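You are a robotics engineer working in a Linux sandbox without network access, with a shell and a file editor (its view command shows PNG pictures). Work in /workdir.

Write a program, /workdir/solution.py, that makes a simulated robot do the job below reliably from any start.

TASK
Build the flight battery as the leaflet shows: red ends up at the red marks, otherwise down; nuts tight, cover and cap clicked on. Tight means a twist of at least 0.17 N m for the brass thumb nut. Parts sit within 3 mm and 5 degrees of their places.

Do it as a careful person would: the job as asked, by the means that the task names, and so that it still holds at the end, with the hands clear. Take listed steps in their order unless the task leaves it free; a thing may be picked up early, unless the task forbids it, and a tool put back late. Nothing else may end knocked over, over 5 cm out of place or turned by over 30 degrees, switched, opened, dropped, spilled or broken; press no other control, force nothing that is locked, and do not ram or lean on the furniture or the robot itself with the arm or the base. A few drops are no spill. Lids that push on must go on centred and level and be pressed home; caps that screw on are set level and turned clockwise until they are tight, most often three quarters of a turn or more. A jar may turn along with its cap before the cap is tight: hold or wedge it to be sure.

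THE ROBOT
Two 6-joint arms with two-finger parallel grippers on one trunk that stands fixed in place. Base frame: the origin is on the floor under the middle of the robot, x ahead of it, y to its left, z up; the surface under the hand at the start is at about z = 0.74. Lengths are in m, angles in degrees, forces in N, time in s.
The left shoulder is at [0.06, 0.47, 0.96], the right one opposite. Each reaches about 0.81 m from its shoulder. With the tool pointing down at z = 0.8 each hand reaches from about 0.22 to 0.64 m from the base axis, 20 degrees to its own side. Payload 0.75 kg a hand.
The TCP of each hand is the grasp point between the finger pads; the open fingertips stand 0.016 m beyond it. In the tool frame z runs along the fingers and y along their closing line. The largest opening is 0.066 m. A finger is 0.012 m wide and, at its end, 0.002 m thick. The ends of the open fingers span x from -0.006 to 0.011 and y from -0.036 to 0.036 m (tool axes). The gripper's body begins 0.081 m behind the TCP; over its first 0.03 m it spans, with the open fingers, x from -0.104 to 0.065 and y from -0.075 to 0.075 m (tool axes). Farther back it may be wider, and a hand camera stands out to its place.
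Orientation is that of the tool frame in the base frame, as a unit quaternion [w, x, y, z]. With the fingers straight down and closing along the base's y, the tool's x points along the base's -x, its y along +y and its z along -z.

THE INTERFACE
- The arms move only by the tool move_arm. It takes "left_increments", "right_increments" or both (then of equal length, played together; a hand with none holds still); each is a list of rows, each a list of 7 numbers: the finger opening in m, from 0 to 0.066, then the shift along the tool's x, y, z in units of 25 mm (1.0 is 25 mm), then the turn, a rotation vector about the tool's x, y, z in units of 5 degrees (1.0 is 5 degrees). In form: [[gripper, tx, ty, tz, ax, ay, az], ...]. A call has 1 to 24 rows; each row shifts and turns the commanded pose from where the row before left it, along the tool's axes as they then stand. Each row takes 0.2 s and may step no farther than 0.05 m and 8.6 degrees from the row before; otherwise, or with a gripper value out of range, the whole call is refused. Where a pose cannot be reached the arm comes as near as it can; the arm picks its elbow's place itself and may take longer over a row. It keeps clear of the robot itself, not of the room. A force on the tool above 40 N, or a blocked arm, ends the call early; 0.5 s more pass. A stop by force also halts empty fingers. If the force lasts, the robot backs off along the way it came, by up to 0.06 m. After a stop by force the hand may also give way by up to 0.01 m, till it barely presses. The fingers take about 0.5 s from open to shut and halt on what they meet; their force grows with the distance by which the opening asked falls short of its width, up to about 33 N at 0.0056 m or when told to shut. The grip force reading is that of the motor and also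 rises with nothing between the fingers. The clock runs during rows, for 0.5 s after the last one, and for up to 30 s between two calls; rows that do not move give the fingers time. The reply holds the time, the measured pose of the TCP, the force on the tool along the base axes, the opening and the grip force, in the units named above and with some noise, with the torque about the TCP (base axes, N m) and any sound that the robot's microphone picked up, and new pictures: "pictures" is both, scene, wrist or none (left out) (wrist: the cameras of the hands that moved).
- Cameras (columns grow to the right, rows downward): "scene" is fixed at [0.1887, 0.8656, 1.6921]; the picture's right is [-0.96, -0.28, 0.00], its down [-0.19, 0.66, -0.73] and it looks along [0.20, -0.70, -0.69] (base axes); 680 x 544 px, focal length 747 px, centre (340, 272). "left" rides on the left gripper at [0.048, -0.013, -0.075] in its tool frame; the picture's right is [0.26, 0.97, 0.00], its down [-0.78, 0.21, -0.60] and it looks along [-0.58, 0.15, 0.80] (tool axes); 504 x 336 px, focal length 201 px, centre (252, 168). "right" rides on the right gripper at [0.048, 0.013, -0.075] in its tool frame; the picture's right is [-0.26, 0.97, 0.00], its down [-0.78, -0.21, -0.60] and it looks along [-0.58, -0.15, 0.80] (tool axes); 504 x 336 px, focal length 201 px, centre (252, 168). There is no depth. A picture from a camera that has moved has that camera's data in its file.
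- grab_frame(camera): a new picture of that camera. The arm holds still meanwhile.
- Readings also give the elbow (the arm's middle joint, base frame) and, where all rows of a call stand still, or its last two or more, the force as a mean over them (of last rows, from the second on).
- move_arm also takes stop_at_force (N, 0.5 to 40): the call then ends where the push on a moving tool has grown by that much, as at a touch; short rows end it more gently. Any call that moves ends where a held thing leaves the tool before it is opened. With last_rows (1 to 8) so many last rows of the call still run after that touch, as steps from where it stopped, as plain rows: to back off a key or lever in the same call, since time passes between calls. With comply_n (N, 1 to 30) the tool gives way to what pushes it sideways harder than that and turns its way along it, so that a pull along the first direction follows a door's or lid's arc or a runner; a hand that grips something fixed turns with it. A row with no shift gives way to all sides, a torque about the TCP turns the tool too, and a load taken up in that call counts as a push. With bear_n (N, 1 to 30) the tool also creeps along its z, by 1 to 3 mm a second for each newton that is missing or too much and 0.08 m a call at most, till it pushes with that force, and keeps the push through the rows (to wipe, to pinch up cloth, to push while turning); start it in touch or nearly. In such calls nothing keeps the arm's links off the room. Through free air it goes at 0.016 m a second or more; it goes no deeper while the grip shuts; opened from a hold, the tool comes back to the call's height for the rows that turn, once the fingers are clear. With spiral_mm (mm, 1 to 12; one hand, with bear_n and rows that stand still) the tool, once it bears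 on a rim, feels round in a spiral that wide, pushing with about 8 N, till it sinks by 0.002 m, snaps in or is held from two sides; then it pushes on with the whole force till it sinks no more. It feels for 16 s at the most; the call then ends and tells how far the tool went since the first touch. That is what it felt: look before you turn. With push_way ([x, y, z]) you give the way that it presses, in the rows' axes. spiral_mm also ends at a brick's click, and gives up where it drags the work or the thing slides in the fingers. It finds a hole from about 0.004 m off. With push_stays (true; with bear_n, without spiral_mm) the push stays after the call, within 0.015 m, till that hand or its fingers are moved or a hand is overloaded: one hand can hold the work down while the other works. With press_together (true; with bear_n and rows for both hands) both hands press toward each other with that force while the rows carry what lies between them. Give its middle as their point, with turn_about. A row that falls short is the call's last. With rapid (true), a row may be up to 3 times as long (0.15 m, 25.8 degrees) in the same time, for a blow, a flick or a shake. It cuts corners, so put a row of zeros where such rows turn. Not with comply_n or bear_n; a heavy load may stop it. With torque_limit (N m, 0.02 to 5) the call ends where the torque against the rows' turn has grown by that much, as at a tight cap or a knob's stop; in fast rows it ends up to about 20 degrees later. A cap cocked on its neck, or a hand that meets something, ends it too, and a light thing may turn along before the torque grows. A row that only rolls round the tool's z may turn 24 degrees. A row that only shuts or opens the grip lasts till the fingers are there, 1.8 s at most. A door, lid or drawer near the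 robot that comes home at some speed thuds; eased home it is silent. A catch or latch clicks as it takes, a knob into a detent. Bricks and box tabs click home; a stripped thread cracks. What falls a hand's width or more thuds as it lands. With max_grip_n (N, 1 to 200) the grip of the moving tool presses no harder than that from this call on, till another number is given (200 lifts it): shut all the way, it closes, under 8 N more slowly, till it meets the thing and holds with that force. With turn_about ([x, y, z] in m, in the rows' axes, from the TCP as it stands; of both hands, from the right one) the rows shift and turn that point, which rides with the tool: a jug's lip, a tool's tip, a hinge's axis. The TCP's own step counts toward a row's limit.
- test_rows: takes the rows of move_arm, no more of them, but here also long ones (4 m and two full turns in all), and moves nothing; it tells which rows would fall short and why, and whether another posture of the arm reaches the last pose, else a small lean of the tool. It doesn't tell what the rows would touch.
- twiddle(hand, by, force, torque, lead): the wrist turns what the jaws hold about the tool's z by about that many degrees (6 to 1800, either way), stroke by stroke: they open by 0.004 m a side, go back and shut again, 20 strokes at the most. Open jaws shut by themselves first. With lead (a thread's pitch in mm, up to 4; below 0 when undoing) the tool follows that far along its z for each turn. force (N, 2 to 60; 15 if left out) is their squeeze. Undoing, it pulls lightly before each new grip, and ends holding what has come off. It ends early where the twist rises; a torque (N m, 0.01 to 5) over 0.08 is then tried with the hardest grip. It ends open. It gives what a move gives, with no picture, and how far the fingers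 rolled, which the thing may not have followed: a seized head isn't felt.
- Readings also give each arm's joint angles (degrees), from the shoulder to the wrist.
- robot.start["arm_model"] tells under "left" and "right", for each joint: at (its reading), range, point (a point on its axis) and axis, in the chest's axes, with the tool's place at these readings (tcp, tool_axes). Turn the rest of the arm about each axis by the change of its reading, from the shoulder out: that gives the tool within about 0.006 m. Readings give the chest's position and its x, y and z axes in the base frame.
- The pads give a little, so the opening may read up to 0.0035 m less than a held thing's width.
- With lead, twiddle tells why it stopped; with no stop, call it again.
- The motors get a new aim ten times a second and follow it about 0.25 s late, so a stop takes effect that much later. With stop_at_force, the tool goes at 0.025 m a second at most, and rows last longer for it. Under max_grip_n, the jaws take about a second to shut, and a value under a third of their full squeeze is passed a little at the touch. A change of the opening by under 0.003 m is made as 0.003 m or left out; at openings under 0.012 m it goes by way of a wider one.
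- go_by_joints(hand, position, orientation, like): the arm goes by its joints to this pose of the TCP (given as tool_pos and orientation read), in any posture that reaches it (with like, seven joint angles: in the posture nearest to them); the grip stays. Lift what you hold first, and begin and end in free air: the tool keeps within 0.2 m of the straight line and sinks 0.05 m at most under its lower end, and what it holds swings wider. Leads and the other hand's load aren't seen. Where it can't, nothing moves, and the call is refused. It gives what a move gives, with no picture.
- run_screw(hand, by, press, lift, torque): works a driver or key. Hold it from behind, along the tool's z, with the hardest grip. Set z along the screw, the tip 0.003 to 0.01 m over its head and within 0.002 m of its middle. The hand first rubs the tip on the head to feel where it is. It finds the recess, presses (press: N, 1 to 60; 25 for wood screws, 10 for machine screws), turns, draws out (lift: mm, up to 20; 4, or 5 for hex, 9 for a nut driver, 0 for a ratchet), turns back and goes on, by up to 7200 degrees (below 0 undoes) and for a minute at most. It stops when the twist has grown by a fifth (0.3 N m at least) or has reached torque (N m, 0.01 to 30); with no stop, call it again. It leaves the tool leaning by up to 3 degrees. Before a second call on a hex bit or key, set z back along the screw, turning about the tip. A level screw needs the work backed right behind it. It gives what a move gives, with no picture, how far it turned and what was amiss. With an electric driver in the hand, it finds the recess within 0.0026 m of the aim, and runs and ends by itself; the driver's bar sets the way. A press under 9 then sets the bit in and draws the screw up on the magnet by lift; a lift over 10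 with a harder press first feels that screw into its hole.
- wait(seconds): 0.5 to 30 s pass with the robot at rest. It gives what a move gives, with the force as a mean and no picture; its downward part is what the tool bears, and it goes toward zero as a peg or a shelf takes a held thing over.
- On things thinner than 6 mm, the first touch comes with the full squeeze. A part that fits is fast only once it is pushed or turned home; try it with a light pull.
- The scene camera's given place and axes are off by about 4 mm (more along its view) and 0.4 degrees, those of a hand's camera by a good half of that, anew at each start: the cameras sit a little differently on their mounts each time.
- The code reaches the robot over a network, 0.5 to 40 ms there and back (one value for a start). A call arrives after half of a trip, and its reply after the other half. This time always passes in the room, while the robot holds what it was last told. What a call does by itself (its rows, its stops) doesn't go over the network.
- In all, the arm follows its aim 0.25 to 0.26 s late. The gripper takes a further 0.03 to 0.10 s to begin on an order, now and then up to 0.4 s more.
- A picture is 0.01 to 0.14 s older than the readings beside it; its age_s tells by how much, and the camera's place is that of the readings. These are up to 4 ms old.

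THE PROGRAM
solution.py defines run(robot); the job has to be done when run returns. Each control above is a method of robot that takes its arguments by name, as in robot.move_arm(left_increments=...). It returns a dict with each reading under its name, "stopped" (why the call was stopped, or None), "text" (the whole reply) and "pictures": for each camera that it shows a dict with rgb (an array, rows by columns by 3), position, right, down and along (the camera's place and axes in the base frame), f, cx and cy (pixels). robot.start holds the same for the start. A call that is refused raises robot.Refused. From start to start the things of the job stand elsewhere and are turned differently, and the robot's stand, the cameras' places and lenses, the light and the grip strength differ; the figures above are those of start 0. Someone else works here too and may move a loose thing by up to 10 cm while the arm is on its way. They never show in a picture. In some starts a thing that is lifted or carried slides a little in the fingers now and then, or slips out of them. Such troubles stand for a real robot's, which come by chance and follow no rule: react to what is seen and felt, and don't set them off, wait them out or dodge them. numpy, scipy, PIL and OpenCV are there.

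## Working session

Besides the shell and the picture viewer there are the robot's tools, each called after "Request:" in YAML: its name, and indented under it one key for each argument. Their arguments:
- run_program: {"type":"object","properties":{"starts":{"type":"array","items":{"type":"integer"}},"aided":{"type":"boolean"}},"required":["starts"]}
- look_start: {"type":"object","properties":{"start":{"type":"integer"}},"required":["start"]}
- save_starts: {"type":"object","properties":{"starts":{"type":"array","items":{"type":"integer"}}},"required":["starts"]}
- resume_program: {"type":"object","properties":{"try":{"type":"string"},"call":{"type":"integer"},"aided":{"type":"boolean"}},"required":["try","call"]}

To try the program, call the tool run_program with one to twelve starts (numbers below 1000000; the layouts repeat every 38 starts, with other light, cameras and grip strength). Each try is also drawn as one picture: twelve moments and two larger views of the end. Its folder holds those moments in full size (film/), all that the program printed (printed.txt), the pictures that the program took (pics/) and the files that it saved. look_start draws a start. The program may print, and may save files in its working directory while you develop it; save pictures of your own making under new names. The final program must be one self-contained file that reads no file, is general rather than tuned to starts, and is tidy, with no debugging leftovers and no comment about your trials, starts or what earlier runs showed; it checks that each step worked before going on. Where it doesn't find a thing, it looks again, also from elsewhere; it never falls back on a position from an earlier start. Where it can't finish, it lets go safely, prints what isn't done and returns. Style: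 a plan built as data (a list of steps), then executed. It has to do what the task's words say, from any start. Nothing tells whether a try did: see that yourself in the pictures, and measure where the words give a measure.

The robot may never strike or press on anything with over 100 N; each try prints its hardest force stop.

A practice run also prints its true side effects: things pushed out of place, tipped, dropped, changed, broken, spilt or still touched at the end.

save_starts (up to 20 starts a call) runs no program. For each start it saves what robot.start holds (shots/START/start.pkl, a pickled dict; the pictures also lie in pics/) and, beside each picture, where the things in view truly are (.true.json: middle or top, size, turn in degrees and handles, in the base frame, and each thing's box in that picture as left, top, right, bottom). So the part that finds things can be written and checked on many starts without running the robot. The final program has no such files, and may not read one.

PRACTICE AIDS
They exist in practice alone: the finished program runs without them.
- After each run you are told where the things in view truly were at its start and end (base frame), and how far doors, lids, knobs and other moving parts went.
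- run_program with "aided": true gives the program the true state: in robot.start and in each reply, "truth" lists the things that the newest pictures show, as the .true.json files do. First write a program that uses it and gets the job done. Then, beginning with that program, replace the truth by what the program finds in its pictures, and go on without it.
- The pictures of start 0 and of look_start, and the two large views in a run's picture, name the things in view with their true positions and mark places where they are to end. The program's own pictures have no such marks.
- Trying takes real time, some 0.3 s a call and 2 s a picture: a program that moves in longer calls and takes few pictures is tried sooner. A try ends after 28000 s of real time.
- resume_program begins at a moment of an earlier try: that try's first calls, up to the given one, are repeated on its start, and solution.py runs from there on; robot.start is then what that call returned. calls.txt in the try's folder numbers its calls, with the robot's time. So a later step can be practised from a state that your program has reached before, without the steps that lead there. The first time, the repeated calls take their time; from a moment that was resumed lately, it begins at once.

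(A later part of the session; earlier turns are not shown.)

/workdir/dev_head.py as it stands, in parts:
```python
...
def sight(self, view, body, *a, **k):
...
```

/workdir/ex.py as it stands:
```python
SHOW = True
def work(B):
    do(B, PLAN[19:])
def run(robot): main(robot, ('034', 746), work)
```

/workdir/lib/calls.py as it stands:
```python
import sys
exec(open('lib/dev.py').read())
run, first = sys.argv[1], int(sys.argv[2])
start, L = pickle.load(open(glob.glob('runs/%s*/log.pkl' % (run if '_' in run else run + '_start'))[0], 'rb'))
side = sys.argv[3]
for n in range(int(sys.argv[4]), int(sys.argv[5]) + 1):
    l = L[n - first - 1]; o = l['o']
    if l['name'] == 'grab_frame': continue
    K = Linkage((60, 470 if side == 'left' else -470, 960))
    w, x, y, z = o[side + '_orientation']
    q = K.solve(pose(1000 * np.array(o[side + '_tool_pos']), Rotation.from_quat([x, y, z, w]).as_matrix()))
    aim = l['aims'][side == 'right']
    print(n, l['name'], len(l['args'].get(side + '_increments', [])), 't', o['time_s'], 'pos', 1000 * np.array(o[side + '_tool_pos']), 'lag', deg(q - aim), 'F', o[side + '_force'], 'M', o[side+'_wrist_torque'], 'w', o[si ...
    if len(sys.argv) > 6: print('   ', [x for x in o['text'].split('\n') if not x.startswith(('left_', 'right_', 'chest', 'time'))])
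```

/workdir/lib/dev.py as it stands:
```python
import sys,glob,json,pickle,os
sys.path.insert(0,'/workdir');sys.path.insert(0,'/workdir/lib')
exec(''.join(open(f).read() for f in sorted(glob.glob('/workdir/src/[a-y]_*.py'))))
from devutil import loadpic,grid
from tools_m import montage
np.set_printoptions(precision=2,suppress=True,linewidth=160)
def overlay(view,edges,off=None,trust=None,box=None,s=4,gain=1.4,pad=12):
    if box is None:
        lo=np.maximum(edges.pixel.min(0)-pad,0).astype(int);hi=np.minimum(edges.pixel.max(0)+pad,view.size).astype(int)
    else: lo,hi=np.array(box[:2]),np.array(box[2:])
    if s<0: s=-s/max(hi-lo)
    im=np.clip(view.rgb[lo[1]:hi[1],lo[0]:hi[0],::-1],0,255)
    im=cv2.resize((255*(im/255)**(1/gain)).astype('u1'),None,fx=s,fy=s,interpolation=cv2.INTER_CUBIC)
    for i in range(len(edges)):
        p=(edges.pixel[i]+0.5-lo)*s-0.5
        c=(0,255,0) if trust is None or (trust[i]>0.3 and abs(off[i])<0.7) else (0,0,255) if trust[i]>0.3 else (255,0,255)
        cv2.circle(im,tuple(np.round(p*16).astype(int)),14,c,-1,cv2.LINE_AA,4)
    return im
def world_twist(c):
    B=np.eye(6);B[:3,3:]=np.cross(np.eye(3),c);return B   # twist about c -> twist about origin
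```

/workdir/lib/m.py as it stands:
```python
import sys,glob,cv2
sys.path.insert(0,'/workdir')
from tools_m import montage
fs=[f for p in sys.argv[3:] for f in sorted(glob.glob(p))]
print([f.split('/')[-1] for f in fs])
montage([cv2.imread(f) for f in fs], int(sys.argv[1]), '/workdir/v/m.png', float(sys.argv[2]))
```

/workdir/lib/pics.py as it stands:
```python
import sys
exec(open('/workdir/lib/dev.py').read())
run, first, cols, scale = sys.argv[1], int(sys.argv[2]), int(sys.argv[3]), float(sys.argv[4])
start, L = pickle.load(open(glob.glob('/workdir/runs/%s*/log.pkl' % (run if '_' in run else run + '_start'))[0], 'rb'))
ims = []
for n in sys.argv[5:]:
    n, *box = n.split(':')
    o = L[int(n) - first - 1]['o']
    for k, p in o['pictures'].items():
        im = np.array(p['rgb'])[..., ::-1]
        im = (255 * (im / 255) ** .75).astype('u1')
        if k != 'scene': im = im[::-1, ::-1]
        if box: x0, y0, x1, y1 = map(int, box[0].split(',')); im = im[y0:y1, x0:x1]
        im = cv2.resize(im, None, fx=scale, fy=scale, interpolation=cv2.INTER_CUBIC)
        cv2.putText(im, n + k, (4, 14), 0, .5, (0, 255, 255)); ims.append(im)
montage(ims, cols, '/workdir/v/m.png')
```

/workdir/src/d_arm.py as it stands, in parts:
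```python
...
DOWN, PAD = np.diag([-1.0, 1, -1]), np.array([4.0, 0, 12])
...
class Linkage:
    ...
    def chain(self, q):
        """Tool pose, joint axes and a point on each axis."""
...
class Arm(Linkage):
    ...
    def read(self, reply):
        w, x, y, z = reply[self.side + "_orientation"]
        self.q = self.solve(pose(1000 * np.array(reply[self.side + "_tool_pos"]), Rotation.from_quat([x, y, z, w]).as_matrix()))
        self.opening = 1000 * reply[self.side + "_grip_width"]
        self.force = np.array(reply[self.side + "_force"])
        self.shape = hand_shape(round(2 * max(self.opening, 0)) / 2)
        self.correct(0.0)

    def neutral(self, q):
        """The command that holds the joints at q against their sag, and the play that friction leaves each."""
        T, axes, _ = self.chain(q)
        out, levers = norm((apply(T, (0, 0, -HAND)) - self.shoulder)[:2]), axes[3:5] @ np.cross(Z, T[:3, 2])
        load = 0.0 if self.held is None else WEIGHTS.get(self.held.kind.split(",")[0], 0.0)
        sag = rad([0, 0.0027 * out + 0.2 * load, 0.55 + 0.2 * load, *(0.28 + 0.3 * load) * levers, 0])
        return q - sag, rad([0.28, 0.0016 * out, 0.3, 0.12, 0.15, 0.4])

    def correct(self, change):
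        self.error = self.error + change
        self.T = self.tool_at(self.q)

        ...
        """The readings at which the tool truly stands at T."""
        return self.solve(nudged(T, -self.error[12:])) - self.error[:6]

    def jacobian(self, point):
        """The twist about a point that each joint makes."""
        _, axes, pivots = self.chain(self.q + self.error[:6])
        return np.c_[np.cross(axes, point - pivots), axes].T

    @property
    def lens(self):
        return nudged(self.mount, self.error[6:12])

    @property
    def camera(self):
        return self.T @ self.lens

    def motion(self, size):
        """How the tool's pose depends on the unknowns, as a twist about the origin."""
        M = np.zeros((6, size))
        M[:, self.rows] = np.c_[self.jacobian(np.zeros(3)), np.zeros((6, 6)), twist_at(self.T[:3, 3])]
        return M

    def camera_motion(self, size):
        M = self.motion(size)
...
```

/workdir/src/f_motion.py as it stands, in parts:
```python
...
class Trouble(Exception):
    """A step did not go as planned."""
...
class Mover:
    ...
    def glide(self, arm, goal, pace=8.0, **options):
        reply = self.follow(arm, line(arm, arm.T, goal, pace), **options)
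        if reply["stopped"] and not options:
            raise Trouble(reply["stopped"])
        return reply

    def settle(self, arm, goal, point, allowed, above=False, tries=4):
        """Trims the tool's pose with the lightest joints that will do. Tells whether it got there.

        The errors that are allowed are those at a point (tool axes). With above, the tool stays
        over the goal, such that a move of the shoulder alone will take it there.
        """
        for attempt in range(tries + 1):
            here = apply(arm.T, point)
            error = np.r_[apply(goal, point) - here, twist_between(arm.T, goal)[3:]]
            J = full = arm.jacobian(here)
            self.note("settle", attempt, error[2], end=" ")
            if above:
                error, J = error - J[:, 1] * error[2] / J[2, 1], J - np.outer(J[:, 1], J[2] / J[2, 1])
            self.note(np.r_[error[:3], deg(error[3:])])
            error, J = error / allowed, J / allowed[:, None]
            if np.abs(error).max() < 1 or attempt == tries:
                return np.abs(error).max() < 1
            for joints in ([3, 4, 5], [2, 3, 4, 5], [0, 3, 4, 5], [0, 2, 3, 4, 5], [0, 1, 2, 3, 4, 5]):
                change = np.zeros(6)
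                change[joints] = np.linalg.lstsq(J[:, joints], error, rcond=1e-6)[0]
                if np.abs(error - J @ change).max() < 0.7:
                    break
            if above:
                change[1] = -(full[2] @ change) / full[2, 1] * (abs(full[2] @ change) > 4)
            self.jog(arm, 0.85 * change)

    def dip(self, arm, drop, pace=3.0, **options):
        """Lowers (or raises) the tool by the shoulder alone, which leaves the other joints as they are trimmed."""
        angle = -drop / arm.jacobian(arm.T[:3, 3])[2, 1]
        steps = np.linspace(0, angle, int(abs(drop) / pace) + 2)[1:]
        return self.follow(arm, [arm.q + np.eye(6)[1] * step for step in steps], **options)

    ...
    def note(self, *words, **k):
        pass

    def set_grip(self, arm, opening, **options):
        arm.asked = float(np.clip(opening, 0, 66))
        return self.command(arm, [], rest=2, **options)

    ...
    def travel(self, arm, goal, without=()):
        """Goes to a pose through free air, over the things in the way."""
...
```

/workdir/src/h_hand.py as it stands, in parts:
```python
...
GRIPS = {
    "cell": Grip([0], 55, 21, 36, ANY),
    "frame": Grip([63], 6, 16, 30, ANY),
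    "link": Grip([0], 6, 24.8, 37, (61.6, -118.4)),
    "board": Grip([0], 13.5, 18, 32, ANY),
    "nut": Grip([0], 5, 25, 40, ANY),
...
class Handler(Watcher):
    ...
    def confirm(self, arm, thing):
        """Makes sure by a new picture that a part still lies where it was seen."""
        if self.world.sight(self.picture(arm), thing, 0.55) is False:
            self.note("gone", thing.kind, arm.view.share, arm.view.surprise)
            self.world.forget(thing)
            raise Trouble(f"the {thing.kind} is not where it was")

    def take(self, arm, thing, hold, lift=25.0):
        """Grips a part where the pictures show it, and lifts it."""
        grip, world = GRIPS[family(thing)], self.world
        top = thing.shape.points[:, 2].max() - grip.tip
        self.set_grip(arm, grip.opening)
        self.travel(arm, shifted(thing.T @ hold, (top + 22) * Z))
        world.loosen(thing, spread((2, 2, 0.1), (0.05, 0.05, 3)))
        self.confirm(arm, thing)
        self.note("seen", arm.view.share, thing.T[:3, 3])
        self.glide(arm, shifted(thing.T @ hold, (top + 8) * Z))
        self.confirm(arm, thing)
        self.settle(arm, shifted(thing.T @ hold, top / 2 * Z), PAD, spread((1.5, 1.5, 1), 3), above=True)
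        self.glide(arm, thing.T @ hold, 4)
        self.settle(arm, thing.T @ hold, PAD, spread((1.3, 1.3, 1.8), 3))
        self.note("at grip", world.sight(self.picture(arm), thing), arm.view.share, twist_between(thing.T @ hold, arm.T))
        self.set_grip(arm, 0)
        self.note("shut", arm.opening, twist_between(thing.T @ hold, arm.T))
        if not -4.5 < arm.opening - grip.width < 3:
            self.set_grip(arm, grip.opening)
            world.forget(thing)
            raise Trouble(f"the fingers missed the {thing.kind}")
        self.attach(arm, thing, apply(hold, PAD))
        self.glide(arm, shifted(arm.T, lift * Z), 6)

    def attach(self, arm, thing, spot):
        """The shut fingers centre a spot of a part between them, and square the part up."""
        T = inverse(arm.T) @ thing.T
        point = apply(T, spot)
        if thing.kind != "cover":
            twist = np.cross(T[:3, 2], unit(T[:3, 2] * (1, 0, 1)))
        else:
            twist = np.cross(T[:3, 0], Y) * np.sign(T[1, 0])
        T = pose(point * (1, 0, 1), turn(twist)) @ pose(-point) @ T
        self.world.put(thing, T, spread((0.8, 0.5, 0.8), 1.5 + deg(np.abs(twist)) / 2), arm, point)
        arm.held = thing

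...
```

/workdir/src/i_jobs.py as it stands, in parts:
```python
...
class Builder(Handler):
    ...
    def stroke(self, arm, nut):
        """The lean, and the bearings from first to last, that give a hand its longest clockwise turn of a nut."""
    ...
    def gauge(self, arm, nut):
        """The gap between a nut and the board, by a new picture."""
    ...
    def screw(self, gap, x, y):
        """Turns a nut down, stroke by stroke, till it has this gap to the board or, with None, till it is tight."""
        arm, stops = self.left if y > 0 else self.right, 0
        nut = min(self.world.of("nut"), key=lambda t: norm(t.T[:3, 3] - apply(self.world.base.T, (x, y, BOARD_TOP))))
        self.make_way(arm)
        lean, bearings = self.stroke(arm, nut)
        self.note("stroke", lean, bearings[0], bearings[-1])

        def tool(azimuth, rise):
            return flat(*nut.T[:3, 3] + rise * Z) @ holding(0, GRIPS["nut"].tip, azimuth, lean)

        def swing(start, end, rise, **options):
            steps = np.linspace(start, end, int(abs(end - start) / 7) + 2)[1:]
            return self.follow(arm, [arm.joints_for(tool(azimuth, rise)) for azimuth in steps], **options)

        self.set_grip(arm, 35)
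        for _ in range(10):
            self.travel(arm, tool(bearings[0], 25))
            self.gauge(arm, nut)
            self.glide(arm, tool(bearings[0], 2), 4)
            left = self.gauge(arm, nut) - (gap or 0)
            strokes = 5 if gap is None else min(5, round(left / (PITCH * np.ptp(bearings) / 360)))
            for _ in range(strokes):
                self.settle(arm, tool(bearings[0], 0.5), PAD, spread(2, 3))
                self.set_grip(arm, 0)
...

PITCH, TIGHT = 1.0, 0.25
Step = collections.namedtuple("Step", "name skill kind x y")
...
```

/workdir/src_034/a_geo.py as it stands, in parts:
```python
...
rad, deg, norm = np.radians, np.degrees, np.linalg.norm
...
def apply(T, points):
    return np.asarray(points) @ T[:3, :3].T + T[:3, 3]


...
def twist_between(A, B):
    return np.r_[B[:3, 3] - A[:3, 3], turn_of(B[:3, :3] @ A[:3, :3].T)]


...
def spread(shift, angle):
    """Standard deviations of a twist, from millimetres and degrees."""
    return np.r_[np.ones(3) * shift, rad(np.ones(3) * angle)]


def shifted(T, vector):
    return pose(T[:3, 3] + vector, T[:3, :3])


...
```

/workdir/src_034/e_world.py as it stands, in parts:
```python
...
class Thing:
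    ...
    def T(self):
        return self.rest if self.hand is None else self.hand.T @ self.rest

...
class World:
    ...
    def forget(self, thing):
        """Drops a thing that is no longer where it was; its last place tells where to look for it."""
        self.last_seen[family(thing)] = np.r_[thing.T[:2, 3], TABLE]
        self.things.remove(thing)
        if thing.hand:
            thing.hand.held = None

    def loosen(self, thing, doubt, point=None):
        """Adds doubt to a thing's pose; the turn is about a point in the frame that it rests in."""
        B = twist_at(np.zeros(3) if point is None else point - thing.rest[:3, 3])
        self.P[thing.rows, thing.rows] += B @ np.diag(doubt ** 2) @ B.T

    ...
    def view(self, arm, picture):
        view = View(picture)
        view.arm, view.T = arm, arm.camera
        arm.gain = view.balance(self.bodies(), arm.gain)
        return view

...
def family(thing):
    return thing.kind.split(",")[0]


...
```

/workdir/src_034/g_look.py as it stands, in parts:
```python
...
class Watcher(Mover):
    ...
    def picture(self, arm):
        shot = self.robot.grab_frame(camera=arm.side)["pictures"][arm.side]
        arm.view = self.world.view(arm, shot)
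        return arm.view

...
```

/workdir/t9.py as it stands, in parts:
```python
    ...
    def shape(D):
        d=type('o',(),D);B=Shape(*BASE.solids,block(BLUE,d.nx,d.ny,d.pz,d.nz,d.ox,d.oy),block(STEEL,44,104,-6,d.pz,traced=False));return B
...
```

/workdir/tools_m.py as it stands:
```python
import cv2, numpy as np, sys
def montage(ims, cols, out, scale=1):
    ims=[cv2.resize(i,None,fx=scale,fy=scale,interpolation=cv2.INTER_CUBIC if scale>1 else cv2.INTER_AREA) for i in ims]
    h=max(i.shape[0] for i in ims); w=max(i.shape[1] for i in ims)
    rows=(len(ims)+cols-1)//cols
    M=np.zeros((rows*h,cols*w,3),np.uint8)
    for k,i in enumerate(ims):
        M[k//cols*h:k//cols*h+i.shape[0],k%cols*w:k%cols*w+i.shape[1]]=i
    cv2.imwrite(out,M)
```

```bash
cd /workdir; cut -c1-220 runs/036_start2/notes.txt; python3 lib/calls.py 036 746 right 782 812 | cut -c1-260; ls runs/036_start2/*.jpg | tr '\n' ' ' | sed 's#runs/036_start2/##g'
```

```text
749 stroke 30 92 -20
754 gauge True 0.78 [  0.86 -60.95  92.29] [ 0.55  0.32 91.2 ]
756 gauge True 0.77 [  0.78 -61.59  92.72] [ 0.57 -0.33 91.2 ]
756 settle 0 -4.42 756 [-1.29  0.06 -4.42  0.23  0.12 -0.17]
757 settle 1 4.16 757 [-0.4   0.31  4.16  0.26 -0.14  0.05]
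758 settle 2 1.93 758 [ 1.34  0.69  1.93  0.34 -0.71  0.04]
760 turned -20.18 22.60 None [0.11, -0.21, 0.14] [-0.42  0.71  0.69  0.29  0.07 -0.43] []
762 settle 0 1.21 762 [ 0.01  1.24  1.21  0.24 -0.04 -0.16]
764 turned -20.39 23.90 None [0.22, 0.01, 0.23] [-0.38  0.9   0.26  0.33  0.37 -0.48] []
766 settle 0 1.58 766 [ 1.24  0.19  1.58  0.33 -0.12 -0.11]
768 turned -20.43 22.60 None [0.25, -0.1, 0.27] [-0.39  0.77  0.63  0.05  0.09 -0.46] []
770 settle 0 1.21 770 [ 2.01  1.92  1.21  0.27 -0.26 -0.02]
771 settle 1 -0.10 771 [-2.67 -1.16 -0.1  -0.32  0.59 -0.15]
772 settle 2 4.79 772 [-0.19 -0.11  4.79 -0.17 -0.21  0.01]
773 settle 3 3.10 773 [ 2.27  1.67  3.1   0.38 -0.77 -0.25]
774 settle 4 -3.27 774 [-2.63 -0.57 -3.27 -0.36  0.53 -0.2 ]
776 turned -20.50 22.30 None [-0.04, 0.01, 0.31] [-0.33  0.8  -0.11 -0.26  0.65 -0.7 ] []
778 settle 0 1.66 778 [ 1.43  1.04  1.66  0.09 -0.21 -0.23]
780 turned 33.27 22.60 stopped in row 10 (right hand): the torque grew by the amount asked; the commanded pose is now the measured one [-0.25, 0.08, -0.11] [ 0.    1.45  0.55 -0.01  0.14  0.  ] []
786 gauge True 0.76 [  1.06 -61.61  92.09] [ 0.55 -0.33 91.21]
788 gauge True 0.74 [  0.78 -61.99  92.18] [ 0.43 -0.63 91.2 ]
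788 settle 0 -5.59 788 [-1.46  0.06 -5.59  0.11  0.53 -0.36]
789 settle 1 0.57 789 [ 0.39 -0.31  0.57 -0.07  0.22  0.03]
791 turned 32.11 22.70 stopped in row 11 (right hand): the torque grew by the amount asked; the commanded pose is now the measured one [-0.2, 0.1, 0.06] [ 0.    1.45  0.55 -0.    0.14  0.  ] []
793 STATE tightening the right nut
793 choose cover -1.97
793 fetch cover right 0.62 1.00
793 to [ 610. -270.  740.] -7.90
797 seen 0.88 [ 646.66 -232.12  739.81]
799 settle 0 -19.36 799 [ 1.8   0.75  0.    0.36 -1.37 -0.04]
800 settle 1 -17.43 800 [ 1.62  0.68  0.    0.33 -1.36 -0.05]
801 settle 2 -17.38 801 [-0.47 -0.28  0.    0.2  -0.79 -0.03]
802 settle 0 -26.67 802 [ -5.34  -1.8  -26.67  -0.69   1.77  -0.45]
803 settle 1 -27.18 803 [ -5.39  -1.69 -27.18  -1.54   3.11  -0.13]
804 settle 2 -27.78 804 [ -5.77  -1.51 -27.78  -1.47   2.86   0.38]
805 settle 3 -27.31 805 [ -5.98  -1.54 -27.31  -1.28   2.72   0.33]
806 settle 4 -26.74 806 [ -6.17  -1.66 -26.74  -0.89   2.28   0.32]
807 at grip True 0.82 [ 4.99  1.47 27.09  0.02 -0.04 -0.01]
808 shut 0.00 [ 2.16  3.77 20.66  0.01 -0.03  0.  ]
809 TROUBLE cover the fingers missed the cover
812 choose cover -1.98
812 fetch cover right 0.21 1.65
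812 to [ 610. -270.  740.] -5.00
815 seen 0.67 [ 672.45 -225.54  739.88]
817 settle 0 -20.71 817 [ 3.16  1.06  0.    0.54 -1.47 -0.4 ]
818 settle 1 -21.60 818 [-0.37  0.26  0.    0.23 -0.43 -0.19]
819 settle 0 -30.57 819 [ -5.83  -0.79 -30.57  -0.93   1.96  -0.13]
820 settle 1 -31.87 820 [ -6.36  -0.53 -31.87  -1.87   2.68   0.44]
821 settle 2 -32.02 821 [ -6.33  -0.33 -32.02  -2.79   4.36   0.35]
822 settle 3 -30.97 822 [ -6.77  -0.66 -30.97  -1.35   3.     0.59]
823 settle 4 -32.11 823 [ -6.78  -0.62 -32.11  -1.72   3.68   0.69]
824 at grip True 0.61 [ 5.63  0.22 31.74  0.03 -0.06 -0.01]
825 shut 0.00 [ 5.74 -0.53 33.94  0.02 -0.06 -0.01]
826 TROUBLE cover the fingers missed the cover
829 choose cover -1.98
829 fetch cover right 0.16 1.60
829 to [ 610. -270.  740.] -4.84
832 seen 0.57 [ 672.13 -226.41  740.05]
834 gone cover 0.54 2.37
834 TROUBLE cover the cover is not where it was
834 STATE end
782 move_arm 10 t 1267.4 pos [ 578.8 -101.8  870.9] lag [ 0.22  0.94  0.92 -0.49  0.11  0.38] F [-20.0, -8.3, -0.4] M [-0.06, -0.09, -0.02] w 0.0355 None 
783 move_arm 6 t 1269.1 pos [ 577.2 -102.9  894.9] lag [ 0.18  2.19  1.66 -0.02 -0.31 -0.35] F [-3.3, -1.3, -5.0] M [0.12, -0.06, -0.04] w 0.0355 None 
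784 go_by_joints 0 t 1269.9 pos [ 577.6 -102.9  896. ] lag [ 0.19  2.16  1.49 -0.12 -0.26 -0.34] F [-2.7, -1.1, -1.6] M [0.13, -0.05, 0.04] w 0.0355 None 
785 move_arm 3 t 1271.0 pos [ 579.6 -100.4  898.4] lag [-0.31  1.07  0.14 -0.34  0.51  0.44] F [-19.3, -10.3, -0.8] M [-0.04, -0.09, -0.1] w 0.0355 None 
787 move_arm 7 t 1273.2 pos [ 580.8 -100.7  879.2] lag [-0.31  2.53 -0.54 -0.58  0.65  0.35] F [18.3, 7.3, 0.1] M [-0.12, 0.11, -0.05] w 0.0355 None 
789 move_arm 3 t 1274.6 pos [ 579.3 -100.3  873.1] lag [-0.26  2.12  0.56 -0.44 -0.19  0.01] F [23.5, 10.8, -0.9] M [-0.11, 0.08, 0.0] w 0.0355 None 
790 move_arm 2 t 1275.7 pos [ 579.2 -100.3  873.2] lag [-0.24  2.26  0.23 -0.54  0.09  0.1 ] F [1.9, 1.6, -0.8] M [0.22, -0.1, -0.14] w 0.0234 None 
791 move_arm 18 t 1278.8 pos [ 577.2 -104.2  863.6] lag [ -7.81 -15.26  31.41  24.24 -32.92 -63.12] F [9.4, 5.7, 2.5] M [-0.2, 0.1, 0.06] w 0.0227 stopped in row 11 (right hand): the torque grew by the amount asked; the commanded pose is now the measured one 
792 move_arm 2 t 1279.9 pos [ 577.2 -103.8  863.1] lag [-0.13  1.45  0.72  0.77 -0.19 -0.72] F [9.0, 6.1, -1.0] M [-0.03, 0.04, 0.0] w 0.0346 None 
793 move_arm 6 t 1281.7 pos [ 573.2 -103.6  883.9] lag [-0.12  2.04  2.08  0.53 -0.66 -0.14] F [-0.9, 0.2, -6.1] M [-0.01, -0.11, -0.07] w 0.0346 None 
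794 move_arm 2 t 1283.0 pos [ 573.7 -103.6  885.7] lag [-0.13  1.88  2.1   0.44 -0.75 -0.13] F [3.7, 2.4, -4.4] M [-0.07, 0.12, 0.03] w 0.0656 None 
795 go_by_joints 0 t 1283.8 pos [ 574.9 -102.6  885.9] lag [-0.1   1.94  2.11  0.39 -1.31 -0.12] F [11.0, 7.2, 0.6] M [-0.04, 0.15, 0.01] w 0.0656 None 
796 move_arm 17 t 1287.8 pos [ 653.1 -300.9  861.8] lag [ 0.02  0.92  0.48 -0.19  0.28  0.33] F [-15.6, -2.1, 1.4] M [-0.08, 0.11, -0.07] w 0.0656 None 
798 move_arm 3 t 1289.0 pos [ 653.7 -297.4  849.4] lag [-0.29  0.78 -0.16  0.04  0.14  0.24] F [3.8, 0.9, 3.0] M [0.06, 0.11, -0.04] w 0.0656 None 
800 move_arm 3 t 1290.2 pos [ 653.6 -297.4  847.5] lag [-0.3   1.04 -0.31 -0.21  0.7   0.44] F [-12.1, -2.6, 1.4] M [0.04, -0.07, -0.09] w 0.0656 None 
801 move_arm 3 t 1291.3 pos [ 655.6 -296.6  847.4] lag [-0.26  1.13 -0.4  -0.28  0.56  0.56] F [6.8, 0.6, 1.8] M [0.1, 0.17, -0.08] w 0.0656 None 
802 move_arm 9 t 1293.6 pos [ 656.9 -296.3  846.2] lag [-0.34 -1.19 -1.04  0.1   1.5   0.02] F [5.0, -0.1, 22.4] M [-0.53, 1.02, 0.15] w 0.066 None 
803 move_arm 3 t 1294.8 pos [ 656.9 -296.9  846.7] lag [-0.51 -3.11 -1.39  0.56  1.72 -0.14] F [3.1, -2.1, 36.9] M [-0.74, 1.66, 0.3] w 0.066 None 
804 move_arm 3 t 1295.8 pos [ 657.3 -297.   847.3] lag [-0.71 -5.78  0.16  1.27  0.45 -0.4 ] F [12.5, 1.6, 3.5] M [-0.13, 0.36, 0.07] w 0.066 stopped in row 3 (right hand): the force on the tool passed its limit at 40 N (the readings are from after the stop); 
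805 move_arm 3 t 1296.9 pos [ 657.5 -296.9  846.8] lag [-0.35 -1.54  1.43  0.54 -0.79 -0.37] F [-3.4, -2.5, 18.6] M [-0.33, 0.79, 0.05] w 0.0659 None 
806 move_arm 3 t 1298.0 pos [ 657.7 -296.6  846.2] lag [-0.4  -3.27  0.76  0.7  -0.41 -0.1 ] F [-22.1, -6.2, 28.2] M [-0.39, 0.74, 0.1] w 0.0658 None 
808 move_arm 2 t 1299.6 pos [ 654.9 -294.2  839.8] lag [-0.08 -2.78  0.92  0.54 -0.31 -0.22] F [-4.0, -1.1, 26.7] M [-0.35, 0.26, -0.01] w 0.0 None 
809 move_arm 2 t 1300.9 pos [ 662.3 -294.6  832.9] lag [-0.16 -1.44 -0.23  0.35 -1.86 -0.31] F [8.0, 1.6, 14.6] M [-0.19, -0.41, 0.07] w 0.066 None 
810 go_by_joints 0 t 1301.7 pos [ 662.6 -294.5  833.3] lag [-0.13 -1.41 -0.37  0.24 -1.81 -0.3 ] F [13.3, 2.5, -0.1] M [-0.12, 0.11, -0.04] w 0.0659 None 
811 move_arm 13 t 1304.9 pos [ 615.1 -241.8  877.4] lag [-0.29  2.36 -0.08  0.01  0.24 -0.25] F [21.0, 6.8, -0.9] M [-0.06, -0.09, 0.13] w 0.066 None 
fit_0754_r_base.jpg fit_0754_r_board.jpg fit_0754_r_nut.jpg fit_0756_r_base.jpg fit_0756_r_board.jpg fit_0756_r_nut.jpg fit_0786_r_base.jpg fit_0786_r_board.jpg fit_0786_r_nut.jpg fit_0788_r_base.jpg fit_0788_r_board.jpg fit_0788_r_nut.jpg fit_0797_r_cover.jpg fit_0799_r_cover.jpg fit_0807_r_cover.jpg fit_0812_r_cap.jpg fit_0812_r_cover.jpg fit_0815_r_cover.jpg fit_0817_r_cover.jpg fit_0824_r_cover.jpg fit_0829_r_cap.jpg fit_0829_r_cover.jpg fit_0832_r_cover.jpg fit_0834_r_cover.jpg 
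```

```bash
cd /workdir && python3 lib/pics.py 036 746 2 1.3 797 799 807 815; cp v/m.png v/a.png; python3 lib/m.py 3 1 runs/036_start2/fit_0797* runs/036_start2/fit_0799* runs/036_start2/fit_0807*
```

```text
['fit_0797_r_cover.jpg', 'fit_0799_r_cover.jpg', 'fit_0807_r_cover.jpg']
```

View /workdir/v/a.png

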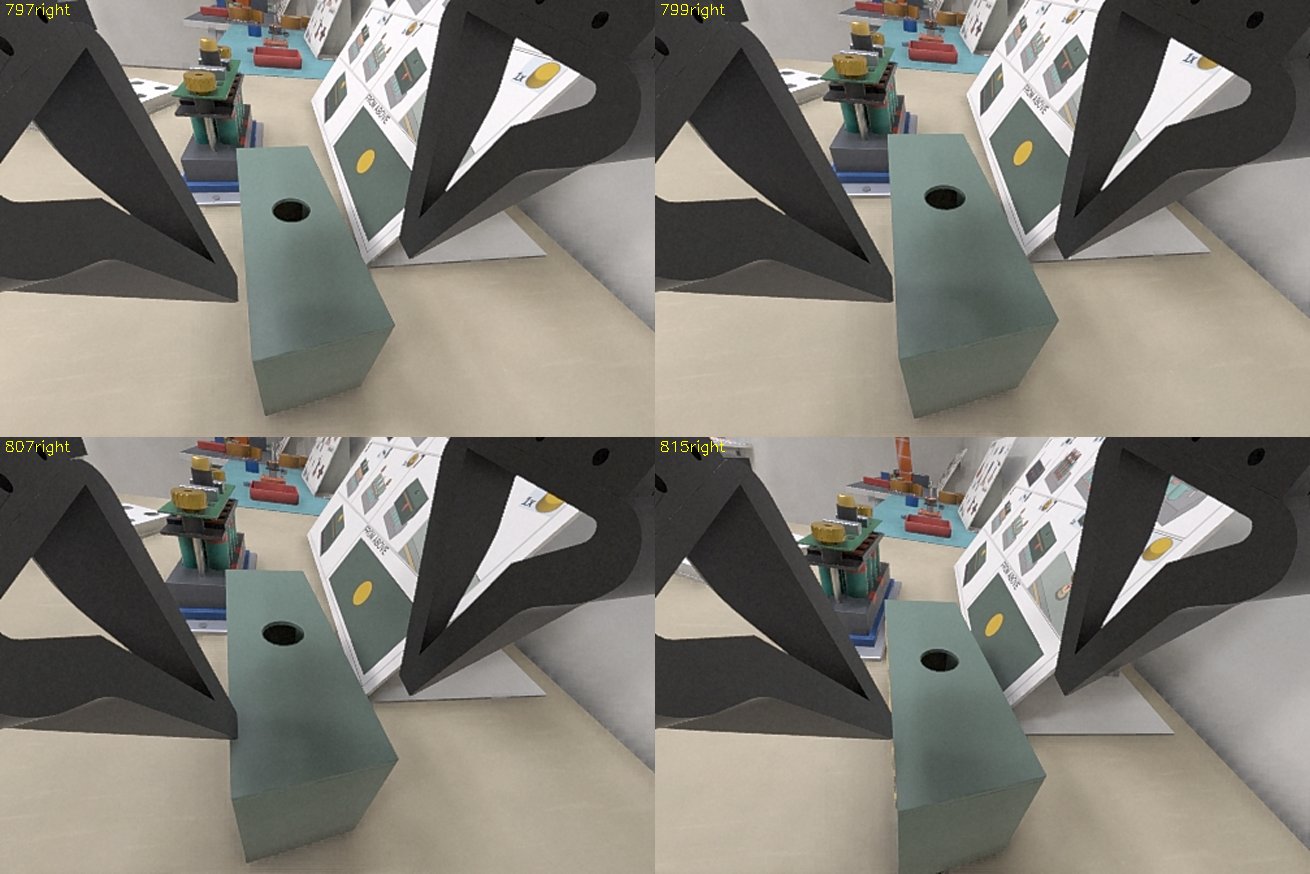

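View /workdir/v/m.png

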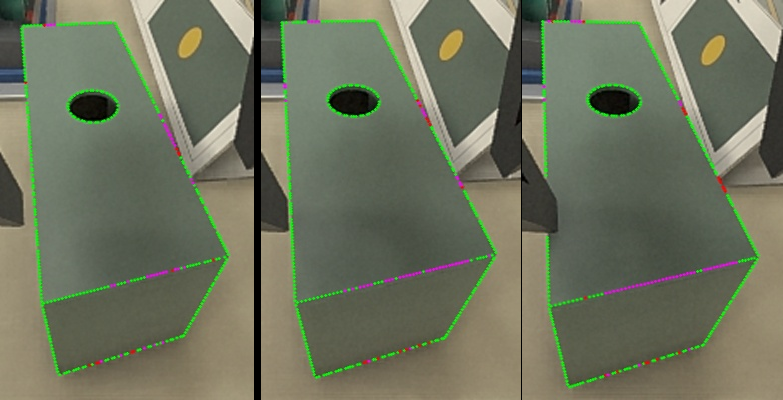

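```bash
cd /workdir && python3 - <<'E'
p='src/d_arm.py'; s=open(p).read()
s=s.replace('''    def correct(self, change):
        self.error = self.error + change
''','''    @property
    def strain(self):
        """How far the command lies under the one that would hold the tool still."""
        return (self.chain(self.neutral(self.q)[0])[0] - self.chain(self.aim)[0])[2, 3]

    def correct(self, change):
        self.error = self.error + change
''')
open(p,'w').write(s)
p='src/f_motion.py'; s=open(p).read()
s=s.replace("if np.abs(error).max() < 1 or attempt == tries:","if np.abs(error).max() < 1 or attempt == tries or arm.strain > 20:")
open(p,'w').write(s)
p='src/h_hand.py'; s=open(p).read()
a=s.index("    def take("); b=s.index("    def attach(")
s=s[:a]+'''    def straddle(self, arm, thing, hold):
        """Lowers the open fingers round a part where the pictures show it."""
        def goal(rise):
            return shifted(thing.T @ hold, rise * Z)

        tips = apply(goal(0), [(4, side * arm.asked / 2, 16) for side in (1, -1)])
        top = apply(thing.T, thing.shape.points)[:, 2].max() - tips[:, 2].min() + 2
        self.travel(arm, goal(top + 20))
        self.world.loosen(thing, spread((2, 2, 0.1), (0.05, 0.05, 3)))
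        self.confirm(arm, thing)
        self.note("seen", arm.view.share, thing.T[:3, 3])
        for _ in range(3):
            self.glide(arm, goal(top + 6))
            self.confirm(arm, thing)
            self.settle(arm, goal(top - 4), PAD, spread((1.4, 1.4, 1), 3), above=True)
            self.dip(arm, (arm.T - goal(max(top - 9, 1)))[2, 3])
            self.note("dipped", (arm.T - goal(top))[:3, 3])
            if (arm.T - goal(top))[2, 3] < -4:
                self.glide(arm, goal(0), 4)
                self.settle(arm, goal(0), PAD, spread((1.4, 1.4, 2), 3))
                if (arm.T - goal(0))[2, 3] < 4:
                    return
        self.glide(arm, goal(top + 20))
        raise Trouble(f"the fingers do not get round the {thing.kind}")

    def take(self, arm, thing, hold, lift=25.0):
        """Grips a part and lifts it."""
        grip = GRIPS[family(thing)]
        self.set_grip(arm, grip.opening)
        self.straddle(arm, thing, hold)
        self.note("at grip", self.world.sight(self.picture(arm), thing), arm.view.share, twist_between(thing.T @ hold, arm.T))
        self.set_grip(arm, 0)
        self.note("shut", arm.opening, twist_between(thing.T @ hold, arm.T))
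        if not -4.5 < arm.opening - grip.width < 3:
            self.set_grip(arm, grip.opening)
            self.glide(arm, shifted(arm.T, 30 * Z), 6)
            self.world.forget(thing)
            raise Trouble(f"the fingers missed the {thing.kind}")
        self.attach(arm, thing, apply(hold, PAD))
        self.glide(arm, shifted(arm.T, lift * Z), 6)

'''+s[b:]
open(p,'w').write(s)
p='src/i_jobs.py'; s=open(p).read()
a=s.index("        self.set_grip(arm, 35)\n        for _ in range(10):"); b=s.index("PITCH, TIGHT")
s=s[:a]+'''        def turn_once(limit):
            """Makes one stroke. Tells whether the twist rose to the limit."""
            self.settle(arm, tool(bearings[0], 0.5), PAD, spread((2.5, 2.5, 3.2), 3))
            self.set_grip(arm, 0)
            if arm.opening < GRIPS["nut"].width - 5:
                raise Trouble("the fingers missed the nut")
            reply = swing(bearings[0], bearings[-1], 0, torque_limit=limit)
            azimuth = deg(np.arctan2(arm.T[1, 2], arm.T[0, 2]))
            self.note("turned", azimuth, arm.opening, reply["stopped"], reply[arm.side + "_wrist_torque"], deg(arm.q - arm.aim), [x for x in reply['text'].split('\\n') if not x.startswith(('left', 'right', 'chest', 'time', 'stopped'))])
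            self.set_grip(arm, 35)
            swing(azimuth, bearings[0], 1)
            return "torque" in (reply["stopped"] or "") or reply[arm.side + "_wrist_torque"][2] > limit + 0.1

        self.set_grip(arm, 35)
        for _ in range(10):
            self.travel(arm, tool(bearings[0], 25))
            self.gauge(arm, nut)
            self.glide(arm, tool(bearings[0], 0), 4)
            left = self.gauge(arm, nut) - (gap or 0)
            strokes = 5 if gap is None else min(5, round(left / (PITCH * np.ptp(bearings) / 360)))
            tight = any(turn_once(TIGHT) for _ in range(strokes))
            if tight and not turn_once(HOME):
                turn_once(HOME)
            self.glide(arm, shifted(arm.T, 25 * Z), 6)
            if tight or strokes < 5:
                return
        raise Trouble("the nut does not get tight")


'''+s[b:]
s=s.replace("PITCH, TIGHT = 1.0, 0.25","PITCH, TIGHT, HOME = 1.0, 0.25, 0.35")
s=s.replace("arm, stops = self.left if y > 0 else self.right, 0","arm = self.left if y > 0 else self.right")
open(p,'w').write(s)
E
./build.sh ex.py
```

```text
(no output)
```

Request:
resume_program:
  try: "034_start2"
  call: 746

```text
start 2: the program ran to its end; ended at 1362 s after 103 calls; force stops 1, the hardest at 40 N; side effects: none; picture: runs/037_start2/film.png
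truly, at the start (base frame, m): round cell middle [0.403, 0.189, 0.781], turned 65.0 degrees; round cell middle [0.449, 0.168, 0.781], turned 65.0 degrees; round cell middle [0.382, 0.144, 0.781], turned 65.0 degrees; round cell middle [0.428, 0.123, 0.781], turned 65.0 degrees; round cell middle [0.361, 0.098, 0.781], turned 65.0 degrees; round cell middle [0.407, 0.077, 0.781], turned 65.0 degrees; round cell middle [0.34, 0.053, 0.781], turned 65.0 degrees; round cell middle [0.386, 0.032, 0.781], turned 65.0 degrees; link frame middle [0.559, 0.229, 0.748], turned -72.0 degrees; copper link middle [0.407, -0.064, 0.746], turned -61.0 degrees; copper link middle [0.457, -0.132, 0.746], turned -71.0 degrees; copper link middle [0.431, -0.231, 0.746], turned -69.0 degrees; copper link middle [0.467, -0.279, 0.746], turned -74.0 degrees; balance board middle [0.559, -0.25, 0.756], turned -94.0 degrees; brass thumb nut middle [0.474, -0.384, 0.747], turned -99.0 degrees; brass thumb nut middle [0.541, -0.4, 0.747], turned -98.0 degrees
truly, at the end (base frame, m): balance board middle [0.574, -0.031, 0.854], turned -91.0 degrees; battery cover middle [0.575, -0.03, 0.822], turned -90.0 degrees; connector cap middle [0.742, -0.385, 0.747], turned -97.0 degrees; battery base middle [0.575, -0.03, 0.799], turned -90.0 degrees; battery leaflet middle [0.807, -0.017, 0.873], turned -90.0 degrees; cell holder middle [0.395, 0.111, 0.751], turned -115.0 degrees
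trouble cap no free way for the left hand
trouble cap no free way for the left hand
trouble cap no free way for the left hand
TROUBLE no free way for the left hand
103 4.908226288
```

```bash
cd /workdir; cut -c1-260 runs/037_start2/notes.txt | sed -n '/turned/,$p'
```

```text
759 turned -20.21 22.60 None [0.16, -0.16, 0.12] [-0.49  0.56  1.33  0.1  -0.53 -0.36] []
761 settle 0 0.89 761 [ 0.66  1.92  0.89  0.59 -0.21 -0.02]
763 turned -19.94 23.80 None [0.11, -0.07, 0.19] [-0.42  0.61  0.83  0.44 -0.09 -0.4 ] []
765 settle 0 1.89 765 [ 0.14  1.31  1.89  0.34 -0.44 -0.21]
767 turned -19.47 22.70 None [0.18, -0.13, 0.19] [-0.44  0.24  1.7   0.5  -0.74 -0.68] []
769 settle 0 1.42 769 [ 0.82  2.17  1.42  0.44 -0.23 -0.05]
771 turned -20.78 22.40 None [0.15, -0.1, 0.27] [-0.34  1.19 -0.11  0.21  0.62 -0.61] []
773 settle 0 1.69 773 [ 0.15  1.8   1.69  0.28 -0.38 -0.13]
775 turned 32.83 22.60 stopped in row 11 (right hand): the torque grew by the amount asked; the commanded pose is now the measured one [-0.24, 0.02, -0.04] [ 0.    1.45  0.55 -0.01  0.13  0.  ] []
777 settle 0 4.33 777 [ 1.55  0.57  4.33  0.42 -0.43  0.12]
778 settle 1 1.67 778 [-1.09  0.18  1.67  0.08 -0.05 -0.13]
780 turned -20.18 23.30 None [0.01, 0.0, 0.45] [-0.26  0.62  1.25  0.24 -0.3  -0.91] []
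783 STATE tightening the right nut
783 choose cover -1.97
783 fetch cover right 0.62 1.00
783 to [ 610. -270.  740.] -7.91
787 seen 0.86 [ 646.32 -232.42  739.8 ]
789 settle 0 -10.58 789 [ 0.79  0.28  0.    0.33 -0.72  0.07]
790 dipped [ -3.93  -0.73 -13.59]
791 settle 0 0.97 791 [ 0.26 -1.35  0.97  0.04 -0.03 -0.37]
792 at grip True 0.77 [ 0.06  1.13 -1.08 -0.    0.    0.01]
793 shut 59.20 [-0.33  0.8  -1.2  -0.    0.    0.01]
796 cover 1.00 [True, None] 0.69 None [-0.05 10.15 -0.79] [-8.66  0.02  0.64]
798 lower [2.1  1.55 5.67] [ 0.24 -0.4   0.22]
799 lower [2.77 0.65 1.03] [ 0.14 -0.38 -0.15]
801 hold [  0.   -20.    65.17] 50.00
802 post [481.15   4.22 963.32] [397.56  30.98 952.98] 0.82
806 seen 0.88 [ 611.93 -270.26  739.92]
808 settle 0 -9.03 808 [ 3.54  0.1   0.    0.24 -0.76 -0.14]
809 settle 1 -8.73 809 [-0.99 -0.05  0.    0.24  0.33 -0.11]
810 dipped [ 2.56 -0.46 -7.26]
811 settle 0 -1.11 811 [-0.52 -0.5  -1.11  0.    0.36 -0.21]
812 at grip True 0.70 [ 0.36  0.16  1.14  0.   -0.01  0.  ]
813 shut 57.40 [ 0.25  0.16  1.02  0.   -0.    0.  ]
814 STATE lifted
817 watch right base None None; 817 watch left base None None; 817 cover 1.00 [True, True] 0.66 0.90 [-0.04  0.46  0.1 ] [-0.23 -0.01  0.31]
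820 watch right base None None; 820 watch left base None None; 820 cover 0.00 [True, True] 0.68 0.92 [ 0.11  0.09 -0.06] [-0.06  0.05 -0.09]
820 settle 0 -6.61 820 [-0.01 -0.12  0.    0.02  0.37 -0.39]
821 feel [-0.45  0.59 -8.4 ] [-0.09  0.25  0.11]
823 watch right base None None; 823 watch left base None None; 823 cover 1.00 [True, True] 0.65 0.95 [-0.13 -0.06  0.03] [ 0.03 -0.06  0.03]
823 depths -8.39 -8.42 -8.35
823 STATE entered
824 lower [ 1.84  1.71 52.86] [ 0.11 -0.13  0.16]
825 lower [ 3.65  1.61 49.35] [ 0.28 -0.69  0.16]
826 lower [ 3.47  0.89 46.03] [ 0.27 -0.89 -0.1 ]
827 lower [ 3.48  0.83 45.91] [ 0.55 -0.66 -0.33]
829 lower [ 0.85  1.63 29.34] [ 0.16 -0.35  0.29]
830 lower [ 1.12  1.33 21.99] [ 0.08 -0.26  0.38]
831 lower [-0.72 -0.07 10.18] [-0.03  0.14  0.25]
832 lower [-0.17 -0.32 -0.3 ] [-0.03  0.29  0.05]
832 STATE lowered
836 seated cover [False, True] 0.56 0.67 [[ 0.39 -0.57  1.9 ]
 [ 0.04 -0.59  0.54]
 [ 0.74 -0.56  3.25]] [-1.24  0.21  0.31]
836 STATE cover
840 settle 0 -4.41 840 [ 0.02  0.23  0.    0.19 -0.42  0.34]
841 touch [-0.49 -0.09 -0.02]
842 press 7.00 [571.18 -30.17 881.33] [ 3.2  2.3 10.9] [-0.22 -0.03  0.98 -0.01 -0.46 -0.1 ] {'stopped': None} []
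843 press 14.00 [570.49 -30.8  880.67] [ 8.3  6.5 16.8] [-0.25  0.16  0.56  0.11  0.27 -0.47] {'stopped': None, 'heard': 'snap'} ['heard: snap']
844 press 21.00 [569.45 -30.85 880.43] [ 2.4  1.6 21.1] [-0.12  0.16  0.52 -0.19  0.59 -0.07] {'stopped': None} []
845 press 28.00 [569.26 -30.79 880.57] [6.2 5.6 2.5] [-0.16  0.19  0.42  0.04  0.73 -0.34] {'stopped': 'stopped in row 4 (right hand): the force on the tool passed its limit at 40 N (the readings are from after the stop); the commanded pose is now the measured
846 after [-2.53 -0.77 -1.02]
849 seated cover [False, True] 0.52 0.81 [[-0.03 -0.11  0.86]
 [-0.22 -0.11  0.72]
 [ 0.17 -0.11  0.99]] [-0.13  0.76  0.18]
849 STATE clicking the cover on
849 choose cap 0.43
849 hold [ 0.    0.   10.92] 40.00
849 post [556.81  55.1  964.81] [537.97 141.32 969.76] 0.69
849 TROUBLE cap no free way for the left hand
849 choose cap 0.43
849 hold [ 0.    0.   10.92] 40.00
849 post [556.81  55.1  964.81] [537.97 141.32 969.76] 0.69
849 TROUBLE cap no free way for the left hand
849 choose cap 0.43
849 hold [ 0.    0.   10.92] 40.00
849 post [556.81  55.1  964.81] [537.97 141.32 969.76] 0.69
849 TROUBLE cap no free way for the left hand
849 STATE end
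```

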